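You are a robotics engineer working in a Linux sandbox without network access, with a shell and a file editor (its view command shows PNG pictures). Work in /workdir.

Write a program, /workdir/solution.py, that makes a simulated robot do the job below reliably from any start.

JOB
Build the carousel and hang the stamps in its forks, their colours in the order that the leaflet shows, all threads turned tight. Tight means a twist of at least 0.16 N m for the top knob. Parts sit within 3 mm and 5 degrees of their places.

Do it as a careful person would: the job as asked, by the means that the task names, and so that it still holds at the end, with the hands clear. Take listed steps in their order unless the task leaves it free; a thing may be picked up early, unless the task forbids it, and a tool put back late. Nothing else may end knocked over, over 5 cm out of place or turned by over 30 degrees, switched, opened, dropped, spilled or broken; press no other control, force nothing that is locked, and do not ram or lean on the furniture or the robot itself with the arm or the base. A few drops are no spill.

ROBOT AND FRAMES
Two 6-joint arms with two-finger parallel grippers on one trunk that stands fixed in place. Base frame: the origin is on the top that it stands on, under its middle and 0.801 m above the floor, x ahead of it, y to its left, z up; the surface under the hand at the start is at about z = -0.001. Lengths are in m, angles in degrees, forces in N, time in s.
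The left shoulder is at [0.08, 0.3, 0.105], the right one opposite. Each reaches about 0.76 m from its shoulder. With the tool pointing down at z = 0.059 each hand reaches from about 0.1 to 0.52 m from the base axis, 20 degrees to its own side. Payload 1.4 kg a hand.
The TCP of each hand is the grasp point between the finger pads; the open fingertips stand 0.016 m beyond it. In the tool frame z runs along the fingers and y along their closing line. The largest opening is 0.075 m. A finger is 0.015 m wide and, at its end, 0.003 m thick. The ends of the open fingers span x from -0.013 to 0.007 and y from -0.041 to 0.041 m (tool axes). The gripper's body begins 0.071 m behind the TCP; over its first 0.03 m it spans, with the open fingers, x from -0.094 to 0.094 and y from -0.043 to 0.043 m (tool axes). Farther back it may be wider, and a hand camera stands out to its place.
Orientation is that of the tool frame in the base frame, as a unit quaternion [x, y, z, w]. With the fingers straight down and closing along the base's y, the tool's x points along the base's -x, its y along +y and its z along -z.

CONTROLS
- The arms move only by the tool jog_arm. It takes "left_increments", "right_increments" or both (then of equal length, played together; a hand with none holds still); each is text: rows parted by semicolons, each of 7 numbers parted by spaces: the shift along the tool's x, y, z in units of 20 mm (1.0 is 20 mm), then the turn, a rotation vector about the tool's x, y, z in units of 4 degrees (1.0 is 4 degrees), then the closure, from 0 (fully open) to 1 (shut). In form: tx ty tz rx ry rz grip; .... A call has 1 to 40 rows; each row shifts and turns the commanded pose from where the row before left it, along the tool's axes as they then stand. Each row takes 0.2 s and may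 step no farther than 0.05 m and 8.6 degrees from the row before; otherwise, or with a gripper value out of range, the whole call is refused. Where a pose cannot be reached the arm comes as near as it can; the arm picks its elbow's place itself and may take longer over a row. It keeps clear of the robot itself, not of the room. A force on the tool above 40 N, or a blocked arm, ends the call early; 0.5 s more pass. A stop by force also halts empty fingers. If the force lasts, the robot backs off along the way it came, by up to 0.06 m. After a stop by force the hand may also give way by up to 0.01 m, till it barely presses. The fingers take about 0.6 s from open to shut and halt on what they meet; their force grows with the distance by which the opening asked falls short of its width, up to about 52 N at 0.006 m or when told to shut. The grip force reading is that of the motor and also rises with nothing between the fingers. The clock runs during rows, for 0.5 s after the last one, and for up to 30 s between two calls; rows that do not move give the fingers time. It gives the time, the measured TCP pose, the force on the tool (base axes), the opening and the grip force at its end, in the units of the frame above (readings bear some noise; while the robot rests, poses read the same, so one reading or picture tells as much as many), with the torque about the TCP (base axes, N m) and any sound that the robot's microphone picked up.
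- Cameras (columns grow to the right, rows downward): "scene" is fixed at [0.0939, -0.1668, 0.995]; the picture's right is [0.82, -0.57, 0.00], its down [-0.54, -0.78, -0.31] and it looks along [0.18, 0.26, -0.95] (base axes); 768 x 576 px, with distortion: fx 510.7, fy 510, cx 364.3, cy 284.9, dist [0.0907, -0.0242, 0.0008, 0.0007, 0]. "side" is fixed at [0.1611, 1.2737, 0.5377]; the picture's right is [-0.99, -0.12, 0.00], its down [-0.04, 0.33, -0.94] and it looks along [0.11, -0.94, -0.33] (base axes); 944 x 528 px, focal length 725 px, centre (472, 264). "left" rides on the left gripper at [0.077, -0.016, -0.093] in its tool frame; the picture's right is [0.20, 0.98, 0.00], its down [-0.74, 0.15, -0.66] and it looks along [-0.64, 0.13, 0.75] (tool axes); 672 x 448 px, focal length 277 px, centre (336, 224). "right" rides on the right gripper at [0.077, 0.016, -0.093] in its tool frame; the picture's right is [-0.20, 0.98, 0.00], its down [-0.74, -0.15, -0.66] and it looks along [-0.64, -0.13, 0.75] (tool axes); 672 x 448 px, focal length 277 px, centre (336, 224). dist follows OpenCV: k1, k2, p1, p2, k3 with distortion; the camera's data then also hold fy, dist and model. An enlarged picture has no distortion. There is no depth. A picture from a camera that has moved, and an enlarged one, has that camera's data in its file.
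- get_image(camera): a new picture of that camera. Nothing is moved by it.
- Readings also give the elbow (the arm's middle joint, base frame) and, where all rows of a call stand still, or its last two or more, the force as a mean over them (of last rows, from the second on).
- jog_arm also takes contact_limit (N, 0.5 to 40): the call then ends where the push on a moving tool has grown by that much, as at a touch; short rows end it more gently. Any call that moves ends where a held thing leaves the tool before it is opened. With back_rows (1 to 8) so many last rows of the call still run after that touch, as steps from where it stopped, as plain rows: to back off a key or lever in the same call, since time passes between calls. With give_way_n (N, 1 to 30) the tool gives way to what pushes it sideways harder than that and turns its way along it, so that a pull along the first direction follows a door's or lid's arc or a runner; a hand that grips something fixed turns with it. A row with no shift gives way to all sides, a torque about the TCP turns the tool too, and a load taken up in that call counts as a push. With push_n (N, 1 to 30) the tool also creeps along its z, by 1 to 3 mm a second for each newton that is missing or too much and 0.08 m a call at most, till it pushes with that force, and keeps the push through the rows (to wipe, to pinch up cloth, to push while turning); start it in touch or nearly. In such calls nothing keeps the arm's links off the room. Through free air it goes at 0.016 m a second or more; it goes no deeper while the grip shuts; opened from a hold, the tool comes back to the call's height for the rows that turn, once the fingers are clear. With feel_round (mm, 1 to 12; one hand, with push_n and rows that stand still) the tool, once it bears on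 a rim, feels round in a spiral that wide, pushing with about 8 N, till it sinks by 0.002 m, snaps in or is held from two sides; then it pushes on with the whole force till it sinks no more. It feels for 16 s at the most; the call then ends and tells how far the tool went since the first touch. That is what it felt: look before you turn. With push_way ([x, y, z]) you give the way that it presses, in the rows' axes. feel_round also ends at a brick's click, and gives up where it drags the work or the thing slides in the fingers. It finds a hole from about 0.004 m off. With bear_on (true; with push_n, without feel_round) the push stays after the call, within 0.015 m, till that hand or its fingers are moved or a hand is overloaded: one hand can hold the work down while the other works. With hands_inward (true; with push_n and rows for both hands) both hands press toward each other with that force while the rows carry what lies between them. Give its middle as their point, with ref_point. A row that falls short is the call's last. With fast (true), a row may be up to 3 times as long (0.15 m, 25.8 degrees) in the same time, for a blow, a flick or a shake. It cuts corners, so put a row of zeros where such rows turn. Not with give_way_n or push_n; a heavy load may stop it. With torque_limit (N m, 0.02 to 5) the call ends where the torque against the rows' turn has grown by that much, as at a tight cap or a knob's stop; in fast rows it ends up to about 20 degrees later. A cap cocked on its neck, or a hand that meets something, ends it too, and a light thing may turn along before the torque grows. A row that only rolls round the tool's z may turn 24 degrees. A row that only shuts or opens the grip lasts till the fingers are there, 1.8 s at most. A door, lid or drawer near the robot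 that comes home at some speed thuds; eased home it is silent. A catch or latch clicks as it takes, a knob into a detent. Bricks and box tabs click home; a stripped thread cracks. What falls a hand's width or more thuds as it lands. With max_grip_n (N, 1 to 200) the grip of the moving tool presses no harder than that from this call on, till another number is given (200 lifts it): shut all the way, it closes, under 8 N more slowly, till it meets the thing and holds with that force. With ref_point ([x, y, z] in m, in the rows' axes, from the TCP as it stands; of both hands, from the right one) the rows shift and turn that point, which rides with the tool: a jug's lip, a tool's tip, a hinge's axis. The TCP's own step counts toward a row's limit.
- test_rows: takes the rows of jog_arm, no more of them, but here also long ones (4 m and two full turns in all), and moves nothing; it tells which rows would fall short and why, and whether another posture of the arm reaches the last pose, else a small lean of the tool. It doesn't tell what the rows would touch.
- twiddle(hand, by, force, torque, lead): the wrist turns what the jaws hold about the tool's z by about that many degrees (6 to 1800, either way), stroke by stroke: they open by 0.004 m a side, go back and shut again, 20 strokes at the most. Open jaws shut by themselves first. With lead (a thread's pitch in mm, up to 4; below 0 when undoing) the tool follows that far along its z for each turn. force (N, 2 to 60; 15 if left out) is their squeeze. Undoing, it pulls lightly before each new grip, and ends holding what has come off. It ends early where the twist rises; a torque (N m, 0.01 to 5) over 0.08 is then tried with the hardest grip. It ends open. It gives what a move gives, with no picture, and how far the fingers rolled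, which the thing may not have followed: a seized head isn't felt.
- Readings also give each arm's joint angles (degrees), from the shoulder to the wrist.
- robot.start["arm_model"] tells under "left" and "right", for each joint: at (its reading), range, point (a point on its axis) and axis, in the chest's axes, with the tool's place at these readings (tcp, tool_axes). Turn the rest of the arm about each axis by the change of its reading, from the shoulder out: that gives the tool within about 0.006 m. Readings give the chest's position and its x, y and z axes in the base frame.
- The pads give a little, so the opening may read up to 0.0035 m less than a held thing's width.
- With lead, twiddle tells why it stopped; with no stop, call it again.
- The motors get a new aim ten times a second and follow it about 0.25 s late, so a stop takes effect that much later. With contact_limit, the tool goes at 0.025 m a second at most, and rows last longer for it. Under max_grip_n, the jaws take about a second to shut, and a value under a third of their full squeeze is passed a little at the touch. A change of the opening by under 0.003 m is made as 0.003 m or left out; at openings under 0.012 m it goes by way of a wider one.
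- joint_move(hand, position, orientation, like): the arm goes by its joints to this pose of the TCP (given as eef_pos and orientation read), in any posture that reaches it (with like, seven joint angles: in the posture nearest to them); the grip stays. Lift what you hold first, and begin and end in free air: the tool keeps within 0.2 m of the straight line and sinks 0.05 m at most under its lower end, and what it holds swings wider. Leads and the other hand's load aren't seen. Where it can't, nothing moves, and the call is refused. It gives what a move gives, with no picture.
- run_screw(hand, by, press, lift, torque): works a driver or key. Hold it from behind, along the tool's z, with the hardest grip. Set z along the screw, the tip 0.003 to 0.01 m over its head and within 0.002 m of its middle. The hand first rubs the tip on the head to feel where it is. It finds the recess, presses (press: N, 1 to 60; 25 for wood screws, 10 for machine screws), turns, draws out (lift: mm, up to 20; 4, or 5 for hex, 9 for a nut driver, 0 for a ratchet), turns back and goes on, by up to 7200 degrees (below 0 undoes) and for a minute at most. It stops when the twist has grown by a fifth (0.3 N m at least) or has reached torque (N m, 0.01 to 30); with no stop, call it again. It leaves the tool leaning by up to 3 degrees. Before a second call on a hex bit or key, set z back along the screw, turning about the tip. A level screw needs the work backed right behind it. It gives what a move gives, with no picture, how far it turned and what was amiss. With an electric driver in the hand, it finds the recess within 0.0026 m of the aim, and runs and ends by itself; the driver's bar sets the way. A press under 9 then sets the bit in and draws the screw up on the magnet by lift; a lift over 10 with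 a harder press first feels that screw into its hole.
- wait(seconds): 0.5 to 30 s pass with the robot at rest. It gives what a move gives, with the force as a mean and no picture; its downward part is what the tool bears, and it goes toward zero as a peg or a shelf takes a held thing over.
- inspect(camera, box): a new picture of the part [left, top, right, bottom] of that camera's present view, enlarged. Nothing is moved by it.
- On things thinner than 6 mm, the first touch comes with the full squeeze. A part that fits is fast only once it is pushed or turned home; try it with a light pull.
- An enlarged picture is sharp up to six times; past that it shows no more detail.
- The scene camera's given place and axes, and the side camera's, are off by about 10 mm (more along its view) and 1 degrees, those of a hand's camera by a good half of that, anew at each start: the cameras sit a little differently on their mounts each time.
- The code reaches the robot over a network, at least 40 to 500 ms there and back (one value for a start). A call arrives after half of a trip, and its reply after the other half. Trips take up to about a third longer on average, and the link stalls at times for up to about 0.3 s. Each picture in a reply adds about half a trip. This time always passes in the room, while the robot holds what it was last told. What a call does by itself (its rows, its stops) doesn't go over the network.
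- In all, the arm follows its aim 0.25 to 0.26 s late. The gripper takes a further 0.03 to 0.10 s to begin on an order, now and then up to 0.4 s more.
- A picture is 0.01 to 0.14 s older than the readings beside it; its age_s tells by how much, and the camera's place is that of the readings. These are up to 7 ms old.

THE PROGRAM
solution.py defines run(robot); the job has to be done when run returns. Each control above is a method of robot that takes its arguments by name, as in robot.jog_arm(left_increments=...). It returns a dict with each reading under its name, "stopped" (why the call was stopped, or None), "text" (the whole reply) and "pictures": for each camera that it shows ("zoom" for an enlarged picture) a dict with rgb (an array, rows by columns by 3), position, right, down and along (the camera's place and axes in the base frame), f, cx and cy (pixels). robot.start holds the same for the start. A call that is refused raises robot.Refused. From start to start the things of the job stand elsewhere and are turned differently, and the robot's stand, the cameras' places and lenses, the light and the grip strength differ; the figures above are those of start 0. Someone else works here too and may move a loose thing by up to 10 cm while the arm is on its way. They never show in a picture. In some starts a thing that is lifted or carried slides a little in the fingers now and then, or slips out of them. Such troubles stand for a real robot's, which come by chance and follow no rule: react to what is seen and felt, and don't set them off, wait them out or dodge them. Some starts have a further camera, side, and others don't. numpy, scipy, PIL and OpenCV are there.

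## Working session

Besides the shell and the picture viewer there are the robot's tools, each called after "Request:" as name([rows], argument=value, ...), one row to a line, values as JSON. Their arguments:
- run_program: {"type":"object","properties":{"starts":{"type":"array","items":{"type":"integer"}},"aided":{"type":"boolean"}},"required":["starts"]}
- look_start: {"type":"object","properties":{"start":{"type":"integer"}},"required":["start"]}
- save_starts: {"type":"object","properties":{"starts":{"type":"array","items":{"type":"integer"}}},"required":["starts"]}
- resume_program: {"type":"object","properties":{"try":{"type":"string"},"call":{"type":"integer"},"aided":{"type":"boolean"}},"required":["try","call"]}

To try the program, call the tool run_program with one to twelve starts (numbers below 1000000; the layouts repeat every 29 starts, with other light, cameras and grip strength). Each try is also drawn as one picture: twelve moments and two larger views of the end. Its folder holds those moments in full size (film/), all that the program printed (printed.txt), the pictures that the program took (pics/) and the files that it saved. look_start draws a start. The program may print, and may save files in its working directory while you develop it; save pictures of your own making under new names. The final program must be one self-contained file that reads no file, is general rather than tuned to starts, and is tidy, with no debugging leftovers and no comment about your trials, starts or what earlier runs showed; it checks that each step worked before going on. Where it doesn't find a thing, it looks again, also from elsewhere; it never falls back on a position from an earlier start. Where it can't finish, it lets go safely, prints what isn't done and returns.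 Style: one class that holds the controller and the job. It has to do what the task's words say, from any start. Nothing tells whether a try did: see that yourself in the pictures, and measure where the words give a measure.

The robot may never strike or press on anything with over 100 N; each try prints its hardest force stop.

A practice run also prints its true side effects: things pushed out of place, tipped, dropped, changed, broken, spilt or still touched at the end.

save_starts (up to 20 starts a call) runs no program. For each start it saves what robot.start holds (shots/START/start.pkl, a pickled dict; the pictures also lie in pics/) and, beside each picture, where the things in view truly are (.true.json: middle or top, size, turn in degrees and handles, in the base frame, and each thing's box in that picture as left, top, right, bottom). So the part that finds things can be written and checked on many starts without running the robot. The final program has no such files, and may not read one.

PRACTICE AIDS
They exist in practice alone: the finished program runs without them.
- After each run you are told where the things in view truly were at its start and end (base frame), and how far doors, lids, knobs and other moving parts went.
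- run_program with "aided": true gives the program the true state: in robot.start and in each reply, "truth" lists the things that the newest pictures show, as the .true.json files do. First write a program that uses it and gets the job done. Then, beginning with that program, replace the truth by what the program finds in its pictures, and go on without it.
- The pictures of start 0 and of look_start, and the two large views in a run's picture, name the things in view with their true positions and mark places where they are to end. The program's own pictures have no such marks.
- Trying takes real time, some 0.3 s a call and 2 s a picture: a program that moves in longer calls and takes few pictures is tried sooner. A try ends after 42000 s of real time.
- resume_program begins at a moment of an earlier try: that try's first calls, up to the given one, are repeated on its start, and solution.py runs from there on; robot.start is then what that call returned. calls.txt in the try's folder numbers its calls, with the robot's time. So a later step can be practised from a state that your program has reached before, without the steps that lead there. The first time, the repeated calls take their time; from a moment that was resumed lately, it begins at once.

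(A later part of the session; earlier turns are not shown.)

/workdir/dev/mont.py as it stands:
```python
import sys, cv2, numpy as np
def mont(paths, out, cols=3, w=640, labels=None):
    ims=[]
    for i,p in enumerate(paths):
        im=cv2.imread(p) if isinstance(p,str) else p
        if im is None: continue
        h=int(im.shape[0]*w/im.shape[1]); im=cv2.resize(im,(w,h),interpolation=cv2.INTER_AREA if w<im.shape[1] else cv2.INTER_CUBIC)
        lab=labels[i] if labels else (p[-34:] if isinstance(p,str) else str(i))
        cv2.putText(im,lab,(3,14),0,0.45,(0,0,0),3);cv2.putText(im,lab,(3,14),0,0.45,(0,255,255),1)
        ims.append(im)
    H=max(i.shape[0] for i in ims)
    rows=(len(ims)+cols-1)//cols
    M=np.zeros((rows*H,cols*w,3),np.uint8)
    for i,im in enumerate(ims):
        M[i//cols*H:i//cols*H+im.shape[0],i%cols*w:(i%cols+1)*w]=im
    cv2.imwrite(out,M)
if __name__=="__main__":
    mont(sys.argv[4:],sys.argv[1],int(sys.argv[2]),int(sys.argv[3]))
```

```bash
cd /workdir && cat src/10_shapes.py src/20_vision.py
```

```text
# --------------------------------------------------------------------- shapes

def lathe(*profile, sides=32):
    """The corners of a round solid, from pairs of radius and height."""
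    ring = np.array([heading(angle) for angle in np.arange(sides) * 360 / sides])
    return np.vstack([radius * ring + height * UP for radius, height in profile])


def prism(corners, low, high):
    return np.array([(x, y, z) for x, y in corners for z in (low, high)], float)


def block(xs, ys, zs):
    return np.array(list(product(xs, ys, zs)), float)


def wheel_solids(name):
    yield lathe((12, 0), (12, 18)), True
    yield lathe((4.3, 17), (4.3, 18.15)), False
    r = FORK_RADIUS[name] / MM
    fork = [block((9, r - 11), (-5, 5), (0.3, 2.6)), block((r - 12, r - 5.7), (-11, 11), (0.3, 2.6))]
    tine = prism([(r - 7, 5.5), (r + 12, 5.5), (r + 16, 9.5), (r + 16, 11), (r - 7, 11)], 0.3, 2.6)
    lip = block((r + 12, r + 16), (8, 11), (2, 4.6))
    fork += [part * (1, side, 1) for part in (tine, lip) for side in (1, -1)]
    for index, corners in product(range(FORKS[name]), fork):
        yield apply(turn(UP, index * 360 / FORKS[name]), corners), True


def solids_of(kind):
    """The convex solids of a kind of body, and whether each has its colour.

    The kinds 1 and -1 are the two fingers.
    """
    if kind in FORKS:
        return list(wheel_solids(kind))
    if kind == "foot":
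        return [(lathe((60, 0), (60, 6), (20, 15), sides=64), True),
                (lathe((20, 14.5), (12, 22)), True),
                (lathe((4, 20), (4, 194.3)), False),
                (lathe((3.75, 194), (3.75, 205.6), (2.5, 207)), False)]
    if kind == "tube":
        return [(lathe((9, 0), (9, 68)), True), (lathe((4.3, -0.15), (4.3, 68.15)), False)]
    if kind == "knob":
        return [(lathe((9, 0), (9, 15)), True),
                (lathe((9.3, 14.3), (14.8, 17), (14.8, 28), (9, 33)), True)]
    if kind in (1, -1):
        return finger_solids(kind, 0)
    if kind == "open jaws":
        return finger_solids(1, 37.5) + finger_solids(-1, 37.5)
    if kind == "palm":
        return [(block((-92, 5), (-43, 43), (-92, -61)), False),
                (lathe((29, -200), (29, -90), sides=12) - 44 * X, False)]
    half = {"large stamp": 19.9, "small stamp": 13.9}[kind]
    return [(block((1 - half, half - 1), (-9, 9), (0, 4)), False),
            (block((-half, half), (-9.9, 9.9), (3, 17)), False),
            (lathe((6.5, 17.15), (4.5, 21.7), sides=20), True),
            (lathe((4.5, 20), (4.5, 49), sides=20), True),
            (lathe((11.2, 48.4), (11.9, 52.7), (11.9, 62), (8.5, 66.8), (4.5, 68), sides=24), True)]


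def finger_solids(side, gap):
    """One finger in the tool's frame, its pad so far from the middle."""
    tip = [(-4, 0, 13.7), (6.9, 0, 13.7), (-4, 2.2, 13.7), (6.9, 2.2, 13.7)]
    knuckle = [(-32.6, 0.7, -14.3), (6.7, 0.7, -14.3), (-32.6, 7, -14.3), (6.7, 7.5, -14.3)]
    middle = [(-46, 1, -26), (6.6, 1, -26), (-46, 11, -26), (6.6, 12, -26)]
    root = [(-93, 1.5, -42), (-93, 12, -42), (-93, 1.5, -62), (-93, 24, -62),
            (6.4, 1.8, -62), (6.4, 24, -54), (6.4, 24, -62)]
    return [((corners + gap * Y) * (1, side, 1), False)
            for corners in (tip + knuckle, knuckle + middle, middle + root)]


def hull_edges(hull):
    """Short pieces of a solid's edges: middle, run and the normals of the two faces."""
    pieces = []
    for face, corner in product(range(len(hull.simplices)), range(3)):
        other = hull.neighbors[face, corner]
        normals = hull.equations[[face, other], :3]
        if other > face and normals[0] @ normals[1] < 0.99999:
            start, end = hull.points[np.delete(hull.simplices[face], corner)]
            count = int(np.ceil(norm(end - start) / (1.5 * MM)))
            run = (end - start) / count
            pieces += [(start + run * (k + 0.5), run, *normals) for k in range(count)]
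    return np.array(pieces)


def hull_skin(hull):
    """Points spread over a solid's faces, with their normals."""
    faces = hull.points[hull.simplices]
    areas = norm(np.cross(faces[:, 1] - faces[:, 0], faces[:, 2] - faces[:, 0]), axis=1) / 2
    chosen = spread_over(areas, int(areas.sum() / (2 * MM) ** 2) + 1)
    mix = np.random.default_rng(0).dirichlet((1, 1, 1), len(chosen))
    return np.stack([(faces[chosen] * mix[:, :, None]).sum(1), hull.equations[chosen, :3]], 1)


def spread_over(weights, count):
    """So many indices, each as often as its weight asks."""
    total = np.cumsum(weights)
    return np.searchsorted(total, (np.arange(count) + 0.5) * total[-1] / count)


def thinned(points, spacing):
    return points[np.unique(np.round(points / spacing), axis=0, return_index=True)[1]]


@lru_cache(maxsize=None)
def shape_of(kind):
    """The solids, edges, painted skin and point cloud of a kind of body."""
    drawn = solids_of(kind)
    hulls = [ConvexHull(corners * MM) for corners, _ in drawn]
    solids = [Record(planes=np.unique(hull.equations.round(6), axis=0), middle=hull.points.mean(0),
                     size=norm(hull.points - hull.points.mean(0), axis=1).max()) for hull in hulls]

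    def exposed(samples, own):
        for solid in solids:
            if solid is not own:
                depth = (samples[:, 0] @ solid.planes[:, :3].T + solid.planes[:, 3]).max(1)
                samples = samples[depth > 0.1 * MM]
        return samples

    edges = np.vstack([exposed(hull_edges(hull), own) for hull, own in zip(hulls, solids)])
    skins = [exposed(hull_skin(hull), own) for hull, own in zip(hulls, solids)]
    skin = np.vstack(skins)
    painted = np.repeat([coloured for _, coloured in drawn], [len(part) for part in skins])
    cloud = thinned(np.vstack([edges[:, 0], skin[:, 0]]), 3 * MM)
    middle = (cloud.min(0) + cloud.max(0)) / 2
    return Record(solids=solids, edges=edges, skin=skin[painted], cloud=cloud, middle=middle,
                  size=norm(cloud - middle, axis=1).max(),
                  sharp=(edges[:, 2] * edges[:, 3]).sum(1) < 0.5)


def gripper_bodies(tool, opening):
    """The palm and the fingers, as pairs of kind and pose."""
    return [("palm", tool)] + [(side, tool @ shift(side * opening / 2 * Y)) for side in (1, -1)]


def hidden(points, eye, kind, pose, margin):
    """Which of the points a body, grown by the margin, hides from the eye."""
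    points, eye = apply(inv(pose), points), apply(inv(pose), eye)
    rays, covered = unit(points - eye), np.zeros(len(points), bool)
    for solid in shape_of(kind).solids:
        way = solid.middle - eye
        near = ~covered & (way @ way - (rays @ way) ** 2 < (solid.size + abs(margin)) ** 2)
        if near.any():
            here = points[near] @ solid.planes[:, :3].T + solid.planes[:, 3] - margin
            there = solid.planes[:, :3] @ eye + solid.planes[:, 3] - margin
            crossing = here / (here - there + 1e-15)
            covered[near] = (np.where(here > there, crossing, 0).max(1)
                             < np.where(here < there, crossing, 1).min(1))
    return covered


# ------------------------------------------------------------------- pictures

def picture_pose(picture):
    pose = shift(picture["position"])
    axes = np.column_stack([picture["right"], picture["down"], picture["along"]])
    pose[:3, :3] = Rotation.from_matrix(axes).as_matrix()
    return pose


def view_of(picture, pose):
    """A picture together with the camera's pose that is believed to be true."""
    return Record(rgb=picture["rgb"], f=picture["f"], pose=pose, eye=pose[:3, 3],
                  centre=np.array([picture["cx"], picture["cy"]]),
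                  size=np.array(picture["rgb"].shape[1::-1]))


def project(view, points):
    local = (points - view.eye) @ view.pose[:3, :3]
    return view.centre + view.f * local[..., :2] / np.maximum(local[..., 2:], 1e-4)


def rays_of(view, pixels):
    flat = (np.asarray(pixels) - view.centre) / view.f
    return unit(np.concatenate([flat, np.ones_like(flat[..., :1])], -1)) @ view.pose[:3, :3].T


def on_level(view, pixels, height):
    """Where the pixels' rays meet a level plane."""
    rays = rays_of(view, pixels)
    return view.eye + rays * (height - view.eye[2]) / np.minimum(rays[..., 2:], -1e-3)


def in_frame(view, pixels, border=3):
    return ((pixels > border) & (pixels < view.size - border)).all(-1)


def sample(image, pixels):
    """The image's values at a grid of pixel places."""
    return cv2.remap(image, (pixels - 0.5).astype(np.float32), None, cv2.INTER_LINEAR)


def edge_contrast(tensor, angle):
    """The contrast of edges whose normal lies within some 20 degrees of the angle (radians)."""
    along = tensor[0] * np.float32(np.cos(2 * angle)) + tensor[1] * np.float32(np.sin(2 * angle))
    return np.sqrt(np.maximum(along - 0.7 * tensor[2], 0) / 0.3)


def edge_weight(contrast):
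    return contrast ** 2 / (contrast ** 2 + FAINT_EDGE ** 2)


def find_edges(view, distance):
    """Add to the view its colour gradients, and coarse maps of the edges of each direction."""
    logs = cv2.GaussianBlur(np.log(view.rgb.astype(np.float32) + 25), (0, 0), 0.9)
    gx, gy = (cv2.Scharr(logs, -1, *order, scale=1 / 32) for order in ((1, 0), (0, 1)))
    tensor = [term @ np.ones(3, np.float32)
              for term in (gx * gx - gy * gy, 2 * gx * gy, gx * gx + gy * gy)]
    cell = int(np.clip(round(0.6 * MM * view.f / distance), 2, 6))
    kernel = np.ones((2 * cell - 1,) * 2, np.uint8)
    maps = [cv2.dilate(edge_contrast(tensor, angle), kernel)[::cell, ::cell]
            for angle in np.arange(DIRECTIONS) * np.pi / DIRECTIONS]
    view.coarse = np.array([np.pad(cv2.GaussianBlur(edge_weight(part), (0, 0), 1), 1)
                            for part in maps])
    view.tensor, view.cell = np.dstack(tensor), cell
    return view


def outline(view, kind, pose, screens=(), count=240, above=-1):
    """Evenly spaced points of a body's visible edges, with their pixels and normals there."""
    shape, eye = shape_of(kind), apply(inv(pose), view.eye)
    sight = eye - shape.edges[:, 0]
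    facing = np.einsum("nij,nj->ni", shape.edges[:, 2:], sight) > 0
    drawn = (facing[:, 0] != facing[:, 1]) | (facing[:, 0] & shape.sharp)
    edges = shape.edges[drawn & (shape.edges[:, 0, 2] > above)]
    points = apply(pose, edges[:, 0])
    pixels = project(view, points)
    runs = project(view, apply(pose, edges[:, 0] + edges[:, 1])) - pixels
    seen = np.flatnonzero(in_frame(view, pixels))
    if len(seen):
        seen = seen[spread_over(norm(runs[seen], axis=1), count)]
    for body, margin in [((kind, pose), -0.12 * MM)] + [(body, 0.8 * MM) for body in screens]:
        seen = seen[~hidden(points[seen], view.eye, *body, margin)]
    return points[seen], pixels[seen], unit(runs[seen, ::-1] * (1, -1))


def best_shift(view, pixels, normals, reach):
    """The shift, of reach pixels at most, that lays an outline best on the edges, and its score."""
    steps = np.arange(-int(reach / view.cell), int(reach / view.cell) + 1)
    way = np.round(np.arctan2(normals[:, 1], normals[:, 0]) * DIRECTIONS / np.pi).astype(int)
    cells = np.round((pixels - 0.5) / view.cell).astype(int) + 1
    rows = np.clip(cells[:, 1, None] + steps, 0, view.coarse.shape[1] - 1)
    columns = np.clip(cells[:, 0, None] + steps, 0, view.coarse.shape[2] - 1)
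    scores = view.coarse[way[:, None, None] % DIRECTIONS, rows[:, :, None], columns[:, None]].mean(0)
    scores *= 1 - 0.1 * (steps[:, None] ** 2 + steps ** 2) / (steps[-1] + 1) ** 2
    row, column = np.unravel_index(scores.argmax(), scores.shape)
    return view.cell * steps[[column, row]], scores.max()


def nearest_edges(view, pixels, normals, tolerance):
    """How far along each normal the likeliest edge lies, and how clear it is."""
    steps = np.arange(-int(2.5 * tolerance) - 2, int(2.5 * tolerance) + 3)
    tensor = sample(view.tensor, pixels[:, None] + normals[:, None] * steps[:, None])
    contrast = edge_contrast(np.moveaxis(tensor, 2, 0), np.arctan2(normals[:, 1:], normals[:, :1]))
    before, here, after = contrast[:, :-2], contrast[:, 1:-1], contrast[:, 2:]
    peaks = here * ((here > before) & (here >= after))
    merit = edge_weight(peaks) * peaks ** 0.3 * np.exp(-0.5 * (steps[1:-1] / tolerance) ** 2)
    best = np.arange(len(pixels)), merit.argmax(1)
    fraction = (after - before)[best] / (2 * (2 * here - before - after)[best] + 1e-9)
    return steps[1:-1][best[1]] + np.clip(fraction, -0.5, 0.5), edge_weight(peaks[best])


def rough_match(view, kind, pose, screens, reach, above=-1):
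    """The pose shifted across the line of sight onto the picture's edges, after its score."""
    points, pixels, normals = outline(view, kind, pose, screens, 130, above)
    if len(points) < 12:
        return 0, pose
    metres = (points.mean(0) - view.eye) @ view.pose[:3, 2] / view.f
    moved, score = best_shift(view, pixels, normals, reach / metres)
    return score, shift(view.pose[:3, :2] @ moved * metres) @ pose


def fine_match(view, kind, pose, screens, doubt, pivot, above=-1):
    """Fit a body's pose to the edges.

    The pose may change by about the six values of doubt, turning about the body's point pivot.
    The result holds the pose, the share of the outline that was found, and the weight (inverse
    covariance) of what the picture tells about the pose at the pivot.
    """
    first = frame = pose @ shift(pivot)
    prior = np.diag(1 / np.square(doubt))
    for width in (1.5, 1.2, 0.8, 0.6, 0.4, 0.3, 0.3):
        points, pixels, normals = outline(view, kind, pose, screens, 300, above)
        if len(points) < 25:
            return Record(pose=pose, score=0, weight=np.zeros((6, 6)))
        local = (points - view.eye) @ view.pose[:3, :3]
        scale = view.f / local[:, 2].mean()
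        tolerance = max(width * MM * scale, 3 * width)
        gaps, clear = nearest_edges(view, pixels, normals, tolerance)
        pull = np.c_[normals, -(normals * local[:, :2]).sum(1) / local[:, 2]]
        pull = (pull * view.f / local[:, 2:]) @ view.pose[:3, :3].T
        slopes = np.c_[pull, np.radians(np.cross(points - frame[:3, 3], pull))]
        trust = clear / (1 + (gaps / tolerance) ** 2) ** 2
        weight = slopes.T @ (slopes * trust[:, None]) * 60 / len(points) / tolerance ** 2
        wish = slopes.T @ (trust * gaps) * 60 / len(points) / tolerance ** 2
        frame = nudge(frame, np.linalg.solve(weight + prior, wish + prior @ offset(frame, first)))
        pose = frame @ shift(-pivot)
    score = np.mean(clear * np.exp(-0.5 * (gaps / tolerance) ** 2))
    girth = np.sqrt(np.mean(((pixels - pixels.mean(0)) * normals).sum(1) ** 2)) / scale
    deeper = np.r_[(points.mean(0) - view.eye) * EDGE_DOUBT / max(girth, MM), 0, 0, 0]
    weight = weight - np.outer(weight @ deeper, weight @ deeper) / (1 + deeper @ weight @ deeper)
    return Record(pose=pose, score=score, weight=weight)
```

```bash
cd /workdir && cat src/22_search.py; cat dev/off.py; ls dev runs shots
```

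```text
# ------------------------------------------------------------- finding things

def tones_of(rgb):
    return np.log(np.asarray(rgb, np.float32) + 12)


def balanced_tones(view):
    """The view's colours, with the light's strength and cast judged from the wooden top."""
    pixels = view.rgb[::8, ::8].reshape(-1, 3)
    red, green, blue = tones_of(pixels).T
    wooden = (np.abs(red - green - 0.17) < 0.11) & (np.abs(green - blue - 0.3) < 0.13)
    gain = WOOD / np.median(pixels[wooden], 0) if wooden.sum() > 100 else 1
    return tones_of(cv2.GaussianBlur(view.rgb, (0, 0), 0.8) * gain)


def studied(view):
    view.tones = balanced_tones(view)
    return find_edges(view, view.distance)


def colour_distance(tones, paint):
    """How unlike a paint the tones are: a squared distance in units of the usual spread."""
    wanted = tones_of(PAINTS[paint])
    grey, chroma = unit(np.ones(3)), wanted - wanted.mean()
    axes = np.array([grey / 0.7, unit(chroma) / (0.08 + 0.2 * norm(chroma)),
                     np.cross(grey, unit(chroma)) / (0.06 + 0.08 * norm(chroma))], np.float32)
    return np.square((tones - wanted) @ axes.T) @ np.ones(3, np.float32)


def spots(view, paint, radius, count):
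    """The clearest round patches of a paint, as strength and pixel."""
    step = max(1, int(radius * view.f / view.distance / 3))
    size = radius * view.f / view.distance / step
    like = np.exp(-0.5 * colour_distance(view.tones[::step, ::step], paint))
    blob = cv2.GaussianBlur(like, (0, 0), 0.55 * size) - cv2.GaussianBlur(like, (0, 0), 1.3 * size)
    kernel = np.ones((2 * int(size) + 1,) * 2, np.uint8)
    rows, columns = np.nonzero((blob >= cv2.dilate(blob, kernel)) & (blob > 0.04))
    pixels = np.c_[columns, rows] * step + 0.5
    places = on_level(view, pixels, 0.03)
    near = norm(places - view.aim, axis=1) < 1.2 * view.radius
    order = np.argsort(-blob[rows, columns][near])[:count]
    return list(zip(blob[rows, columns][near][order], pixels[near][order]))


@lru_cache(maxsize=None)
def resting_poses(kind, fallen):
    """The poses in which a thing can stand, or lie, on a level top."""
    poses = []
    for axis, angle in KINDS[kind].falls if fallen else [(X, 0)]:
        pose = turn(axis, angle)
        cloud = apply(pose, shape_of(kind).cloud)
        period = 360 if angle % 180 else KINDS[kind].period or 1
        step = min(12, np.degrees(10 * MM / np.ptp(cloud[:, :2], axis=0).max()))
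        poses += [shift(-cloud[:, 2].min() * UP) @ turn(UP, yaw) @ pose
                  for yaw in np.arange(0, period, step)]
    return poses


def has_its_paint(view, thing, pose, screens=()):
    """Whether the picture shows the thing's colour where the pose puts it."""
    if thing.paint == "steel" and lean(pose) < 45:
        return True
    skin = shape_of(thing.kind).skin[::3]
    points = apply(pose, skin[:, 0])
    points = points[(skin[:, 1] @ pose[:3, :3].T * unit(view.eye - points)).sum(1) > 0.4]
    for body, margin in [((thing.kind, pose), -0.12 * MM)] + [(body, MM) for body in screens]:
        points = points[~hidden(points, view.eye, *body, margin)]
    pixels = project(view, points)
    pixels = pixels[in_frame(view, pixels)]
    if len(pixels) < 5:
        return False
    tone = np.median(sample(view.tones, pixels[None])[0], 0)
    rivals = STAMP_PAINTS if "stamp" in thing.kind else [thing.paint]
    least = min(colour_distance(tone, paint) for paint in rivals)
    return colour_distance(tone, thing.paint) <= min(least, 12)


def search(views, thing, fallen, allowed):
    """The matches for a loose thing in the views, at places that the test allows."""
    kind, shape, leads, found = KINDS[thing.kind], shape_of(thing.kind), [], []
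    marks = [(thing.paint, kind.radius)] + [("bore", 0.004)] * (thing.kind == "tube" and not fallen)
    for paint, radius in marks:
        seen = [(strength, view, pixel) for view in views
                for strength, pixel in spots(view, paint, radius, 15)
                if allowed(on_level(view, pixel, 0.015 if fallen else kind.spot))]
        count = (6 if fallen or kind.period else 50) * (3 if paint in GREYS else 1)
        leads += sorted(seen, key=lambda lead: -lead[0])[:count]
    for _, view, pixel in leads:
        guesses = []
        for rest in resting_poses(thing.kind, fallen):
            spot = apply(rest, kind.spot * UP)
            guess = shift(on_level(view, pixel, spot[2] + BOARD / 2) - spot) @ rest
            if in_frame(view, project(view, apply(guess, shape.cloud[::9]))).mean() > 0.97:
                guesses.append(rough_match(view, thing.kind, guess, (), 0.008 + kind.radius / 2))
        for score, guess in sorted(guesses, key=lambda pair: -pair[0])[:2]:
            if score > 0.45:
                match = fine_match(view, thing.kind, guess, (), RESTING, shape.middle)
                match.view = view
                if allowed(apply(match.pose, kind.spot * UP)) and has_its_paint(view, thing, match.pose):
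                    found.append(match)
    return found


# -------------------------------------------------------------------- leaflet

def sheet_frame(points):
    """The leaning sheet among the points: x to its right, y up it, z towards the reader."""
    points = points[(np.abs(points - (0.6, 0, 0.28)) < (0.35, 0.7, 0.17)).all(1)]
    rng, members = np.random.default_rng(0), points[:0]
    for _ in range(400 if len(points) > 30 else 0):
        a, b, c = rng.choice(points, 3, replace=False)
        normal = unit(np.cross(b - a, c - a))
        near = points[np.abs((points - a) @ normal) < 4 * MM]
        if 0.25 < abs(normal[2]) < 0.75 and len(near) > len(members):
            members = near
    if len(members) < 30:
        return None
    frame = shift(np.percentile(members, (3, 97), axis=0).mean(0))
    normal = np.linalg.svd(members - members.mean(0), full_matrices=False)[2][2]
    normal *= np.sign(normal[2])
    right = unit(np.cross(UP, normal))
    frame[:3, :3] = np.c_[right, np.cross(normal, right), normal]
    return shift(normal * (normal @ (members.mean(0) - frame[:3, 3]))) @ frame


def flattened(view, frame, half, step):
    """The tones of a square of the sheet, row 0 lowest, with the paper's colour evened out."""
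    ticks = np.arange(-half, half, step)
    grid = np.dstack([*np.meshgrid(ticks, ticks), np.zeros((len(ticks),) * 2)])
    pixels = project(view, apply(frame, grid))
    rgb, shown = sample(view.rgb, pixels).astype(float), in_frame(view, pixels)
    rgb[~shown] = paper = np.percentile(rgb[shown], 75, axis=0) if shown.any() else PAPER
    return tones_of(rgb * PAPER / paper)


def dark_drawings(view, frame):
    """The frames of the sheet's darkest drawings; the view from above is among them."""
    tones = flattened(view, frame, 0.24, 2 * MM)
    dark = np.exp(-0.25 * colour_distance(tones, "bottle green"))
    blob = cv2.GaussianBlur(dark, (0, 0), 7) - cv2.GaussianBlur(dark, (0, 0), 16)
    rows, columns = np.nonzero((blob >= cv2.dilate(blob, np.ones((25, 25)))) & (blob > 0.02))
    order = np.argsort(-blob[rows, columns])[:5]
    return [frame @ shift((2 * MM * columns[k] - 0.24, 2 * MM * rows[k] - 0.24, 0)) for k in order]


def read_plan(view, frame):
    """Each wheel's colours, anticlockwise, if the drawing there is the view from above."""
    tones = flattened(view, frame, 0.065, 0.5 * MM)
    distances = np.array([colour_distance(tones, paint) for paint in STAMP_PAINTS])
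    bright = [paint not in ("black", "white") for paint in STAMP_PAINTS]
    heads = np.max([cv2.GaussianBlur(np.exp(-0.3 * one), (0, 0), 5) for one in distances[bright]], 0)
    middle, reach, best = len(heads) // 2, 26, (0, None)
    for scale in np.arange(0.3, 0.56, 0.01) / (0.5 * MM):
        rings, sums = [], []
        for name, count in FORKS.items():
            angles = np.radians(np.arange(0, 360, 2).reshape(count, -1).T)
            ring = np.round(scale * FORK_RADIUS[name] * np.dstack([np.sin(angles), np.cos(angles)]))
            rings.append(ring.astype(int) + middle - reach)
            sums.append(np.array([sum(heads[r:r + 2 * reach, c:c + 2 * reach] for r, c in places)
                                  for places in rings[-1]]))
        total = sum(part.max(0) for part in sums)
        at = np.unravel_index(total.argmax(), total.shape)
        if total[at] > best[0]:
            best = total[at], np.vstack([ring[part[:, at[0], at[1]].argmax()] + at
                                         for ring, part in zip(rings, sums)])
    if best[1] is None:
        return None
    costs = np.array([np.median(distances[:, r - 4:r + 5, c - 4:c + 5], (1, 2)) for r, c in best[1]])
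    places, paints = linear_sum_assignment(costs)
    if costs[places, paints].max() > 9:
        return None
    names = iter(np.array(list(STAMP_PAINTS))[paints].tolist())
    return {name: [next(names) for _ in range(count)] for name, count in FORKS.items()}


# ------------------------------------------------------------------ obstacles

def planes_of(corners, pose):
    return np.unique(ConvexHull(apply(pose, corners * MM)).equations.round(6), axis=0)


def robot_fixtures():
    """The arms' base plates and the camera's mast."""
    mast = np.vstack([lathe((30, 0), sides=8), lathe((30, 700), sides=8) - 300 * X])
    return ([planes_of(block((-38, 38), (-102, 102), (-105, -84)), shift(arm_base(hand)))
             for hand in SIDE]
            + [planes_of(part, np.eye(4)) for part in (mast, lathe((55, 0), (50, 70), sides=12))])


def desk_fixtures(drawing):
    """The leaflet on its riser, the machines beside it and the shelf, from the drawing's frame."""
    edge = apply(drawing, (0.125 - drawing[2, 3]) / drawing[2, 1] * Y)
    pose = shift(edge * (1, 1, 0)) @ turn(UP, bearing(-drawing[:3, 2]))
    sheet = np.array([(x, y, z) for x, z in ((0, 125), (175, 430), (250, 125)) for y in (-120, 310)])
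    parts = [sheet, block((-20, 250), (-125, 315), (0, 130)), block((5, 400), (-900, -125), (0, 110)),
             block((-10, 400), (315, 900), (0, 45)), block((160, 400), (-900, 900), (0, 500)),
             block((-30, 400), (-900, 900), (500, 800))]
    return [planes_of(part, pose) for part in parts]


def distance_to(fixtures, points):
    return np.min([(points @ planes[:, :3].T + planes[:, 3]).max(-1) for planes in fixtures], 0)


def row_of_balls(start, end, radius, count):
    return np.c_[np.linspace(start, end, count), np.full(count, radius)]


@lru_cache(maxsize=64)
def gripper_balls(hand, opening):
    """Balls, as rows of centre and radius, that cover the gripper and its camera."""
    rows = [row_of_balls((0.087, -0.018 * SIDE[hand], -0.104), 0 * X, 0.019, 1),
            row_of_balls((0, 0, -0.125), (0.075, -0.016 * SIDE[hand], -0.108), 0.009, 6),
            row_of_balls((-0.044, 0, -0.105), (-0.044, 0, -0.185), 0.032, 4)]
    for y in (-0.034, -0.012, 0.012, 0.034):
        rows.append(row_of_balls((-0.08, y, -0.077), (-0.006, y, -0.077), 0.018, 5))
    for side in (1, -1):
        cloud = shape_of(side).cloud + side * opening / 2 * Y
        near = cloud[:, 2] > -0.02
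        points = np.vstack([thinned(cloud[near], 6 * MM), thinned(cloud[~near], 15 * MM),
                            cloud[ConvexHull(cloud).vertices]])
        rows.append(np.c_[points, np.full(len(points), -FINGER_LEEWAY)])
    return np.vstack(rows)


def moved_balls(pose, balls):
    return np.c_[apply(pose, balls[:, :3]), balls[:, 3]]


def link_balls(frames):
    """Balls that cover an arm: those of its base and upper arm, and those of the rest."""
    places = frames[:, :3, 3]
    near = [row_of_balls(places[0] - 0.07 * UP, places[1], 0.05, 3),
            row_of_balls(places[1], places[2], 0.042, 8)]
    bend = apply(frames[2], -0.06 * X)
    far = [row_of_balls(bend, places[3], 0.04, 8), row_of_balls(places[3], places[4], 0.038, 3),
           moved_balls(frames[4], row_of_balls(-0.04 * X, -0.072 * X, 0.036, 2))]
    return np.vstack(near), np.vstack(far)
import sys,pickle,time,glob,os
os.environ['OPENBLAS_NUM_THREADS']='1'
sys.path.insert(0,'/workdir/dev')
for _f in sorted(glob.glob('/workdir/src/*.py')): pass
exec(compile(''.join(open(_f).read() for _f in sorted(glob.glob('/workdir/src/*.py'))),'src','exec'))
from mont import mont
np.set_printoptions(suppress=True,precision=2,linewidth=170)
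def draw(view,kind,pose,screens=(),im=None,col=(0,255,0),above=-1,count=400):
    if im is None: im=(255*(view.rgb[...,::-1]/255.)**0.75).astype('u1').copy()
    p,px,n=outline(view,kind,pose,screens,count,above)
    for u in px: cv2.circle(im,tuple(np.round((u-0.5)*16).astype(int)),10,col,-1,cv2.LINE_AA,4)
    return im
def crop(im,px,pad=20,asp=1.0):
    lo=px.min(0)-pad;hi=px.max(0)+pad;c=(lo+hi)/2;h=max((hi-lo)[1],(hi-lo)[0]/asp)
    return cv2.getRectSubPix(im,(int(h*asp),int(h)),(float(c[0]),float(c[1])))
def readpose(r,h):
    T=shift(r[h+'_eef_pos']);T[:3,:3]=Rotation.from_quat(r[h+'_orientation']).as_matrix(); return T
def kind_of_truth(t):
    return {'carousel foot':'foot','spacer tube':'tube','top knob':'knob','large wheel':'large wheel','small wheel':'small wheel'}.get(t['name']) or (('large stamp' if sorted(t['size'])[1]>0.034 else 'small stamp') if t['name']=='office stamp' else None)
def truth_pose(t): return shift([*t['centre'][:2],t['foot_top_z'][0]])@turn(UP,t['yaw'])
def lv(run,n):
    d=pickle.load(open(f'/workdir/runs/{run}/views/{n:04d}.pkl','rb')); d['rgb']=cv2.imdecode(d['rgb'],1); return studied(Record(**d))
U6=np.array([1000,1000,1000,1,1,1])
dev:
L
align.py
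build.sh
caltest.py
dims.py
e1.py
e2.py
e3.py
e4.py
e5.py
e6.py
e7.py
e8.py
ed.py
fiterr.py
harness.py
jl.py
lag.py
lib.py
m1.png
m2.png
m_s.png
m_w.png
mont.py
off.py
rect.py
regress.py
sfm.py
summ.py
tsurvey.py

runs:
002_start0
003_start0
004_start0
004_start1
004_start12
005_start4
005_start5
005_start6
005_start7
005_start8
005_start9
006_start0
007_start0
007_start5
007_start8
008_start0
009_start0
010_start0
011_start0
012_start0
013_start0
014_start0
015_start0
016_start0
017_start0

shots:
0
1
10
11
12
13
14
3
4
5
6
7
8
9
```

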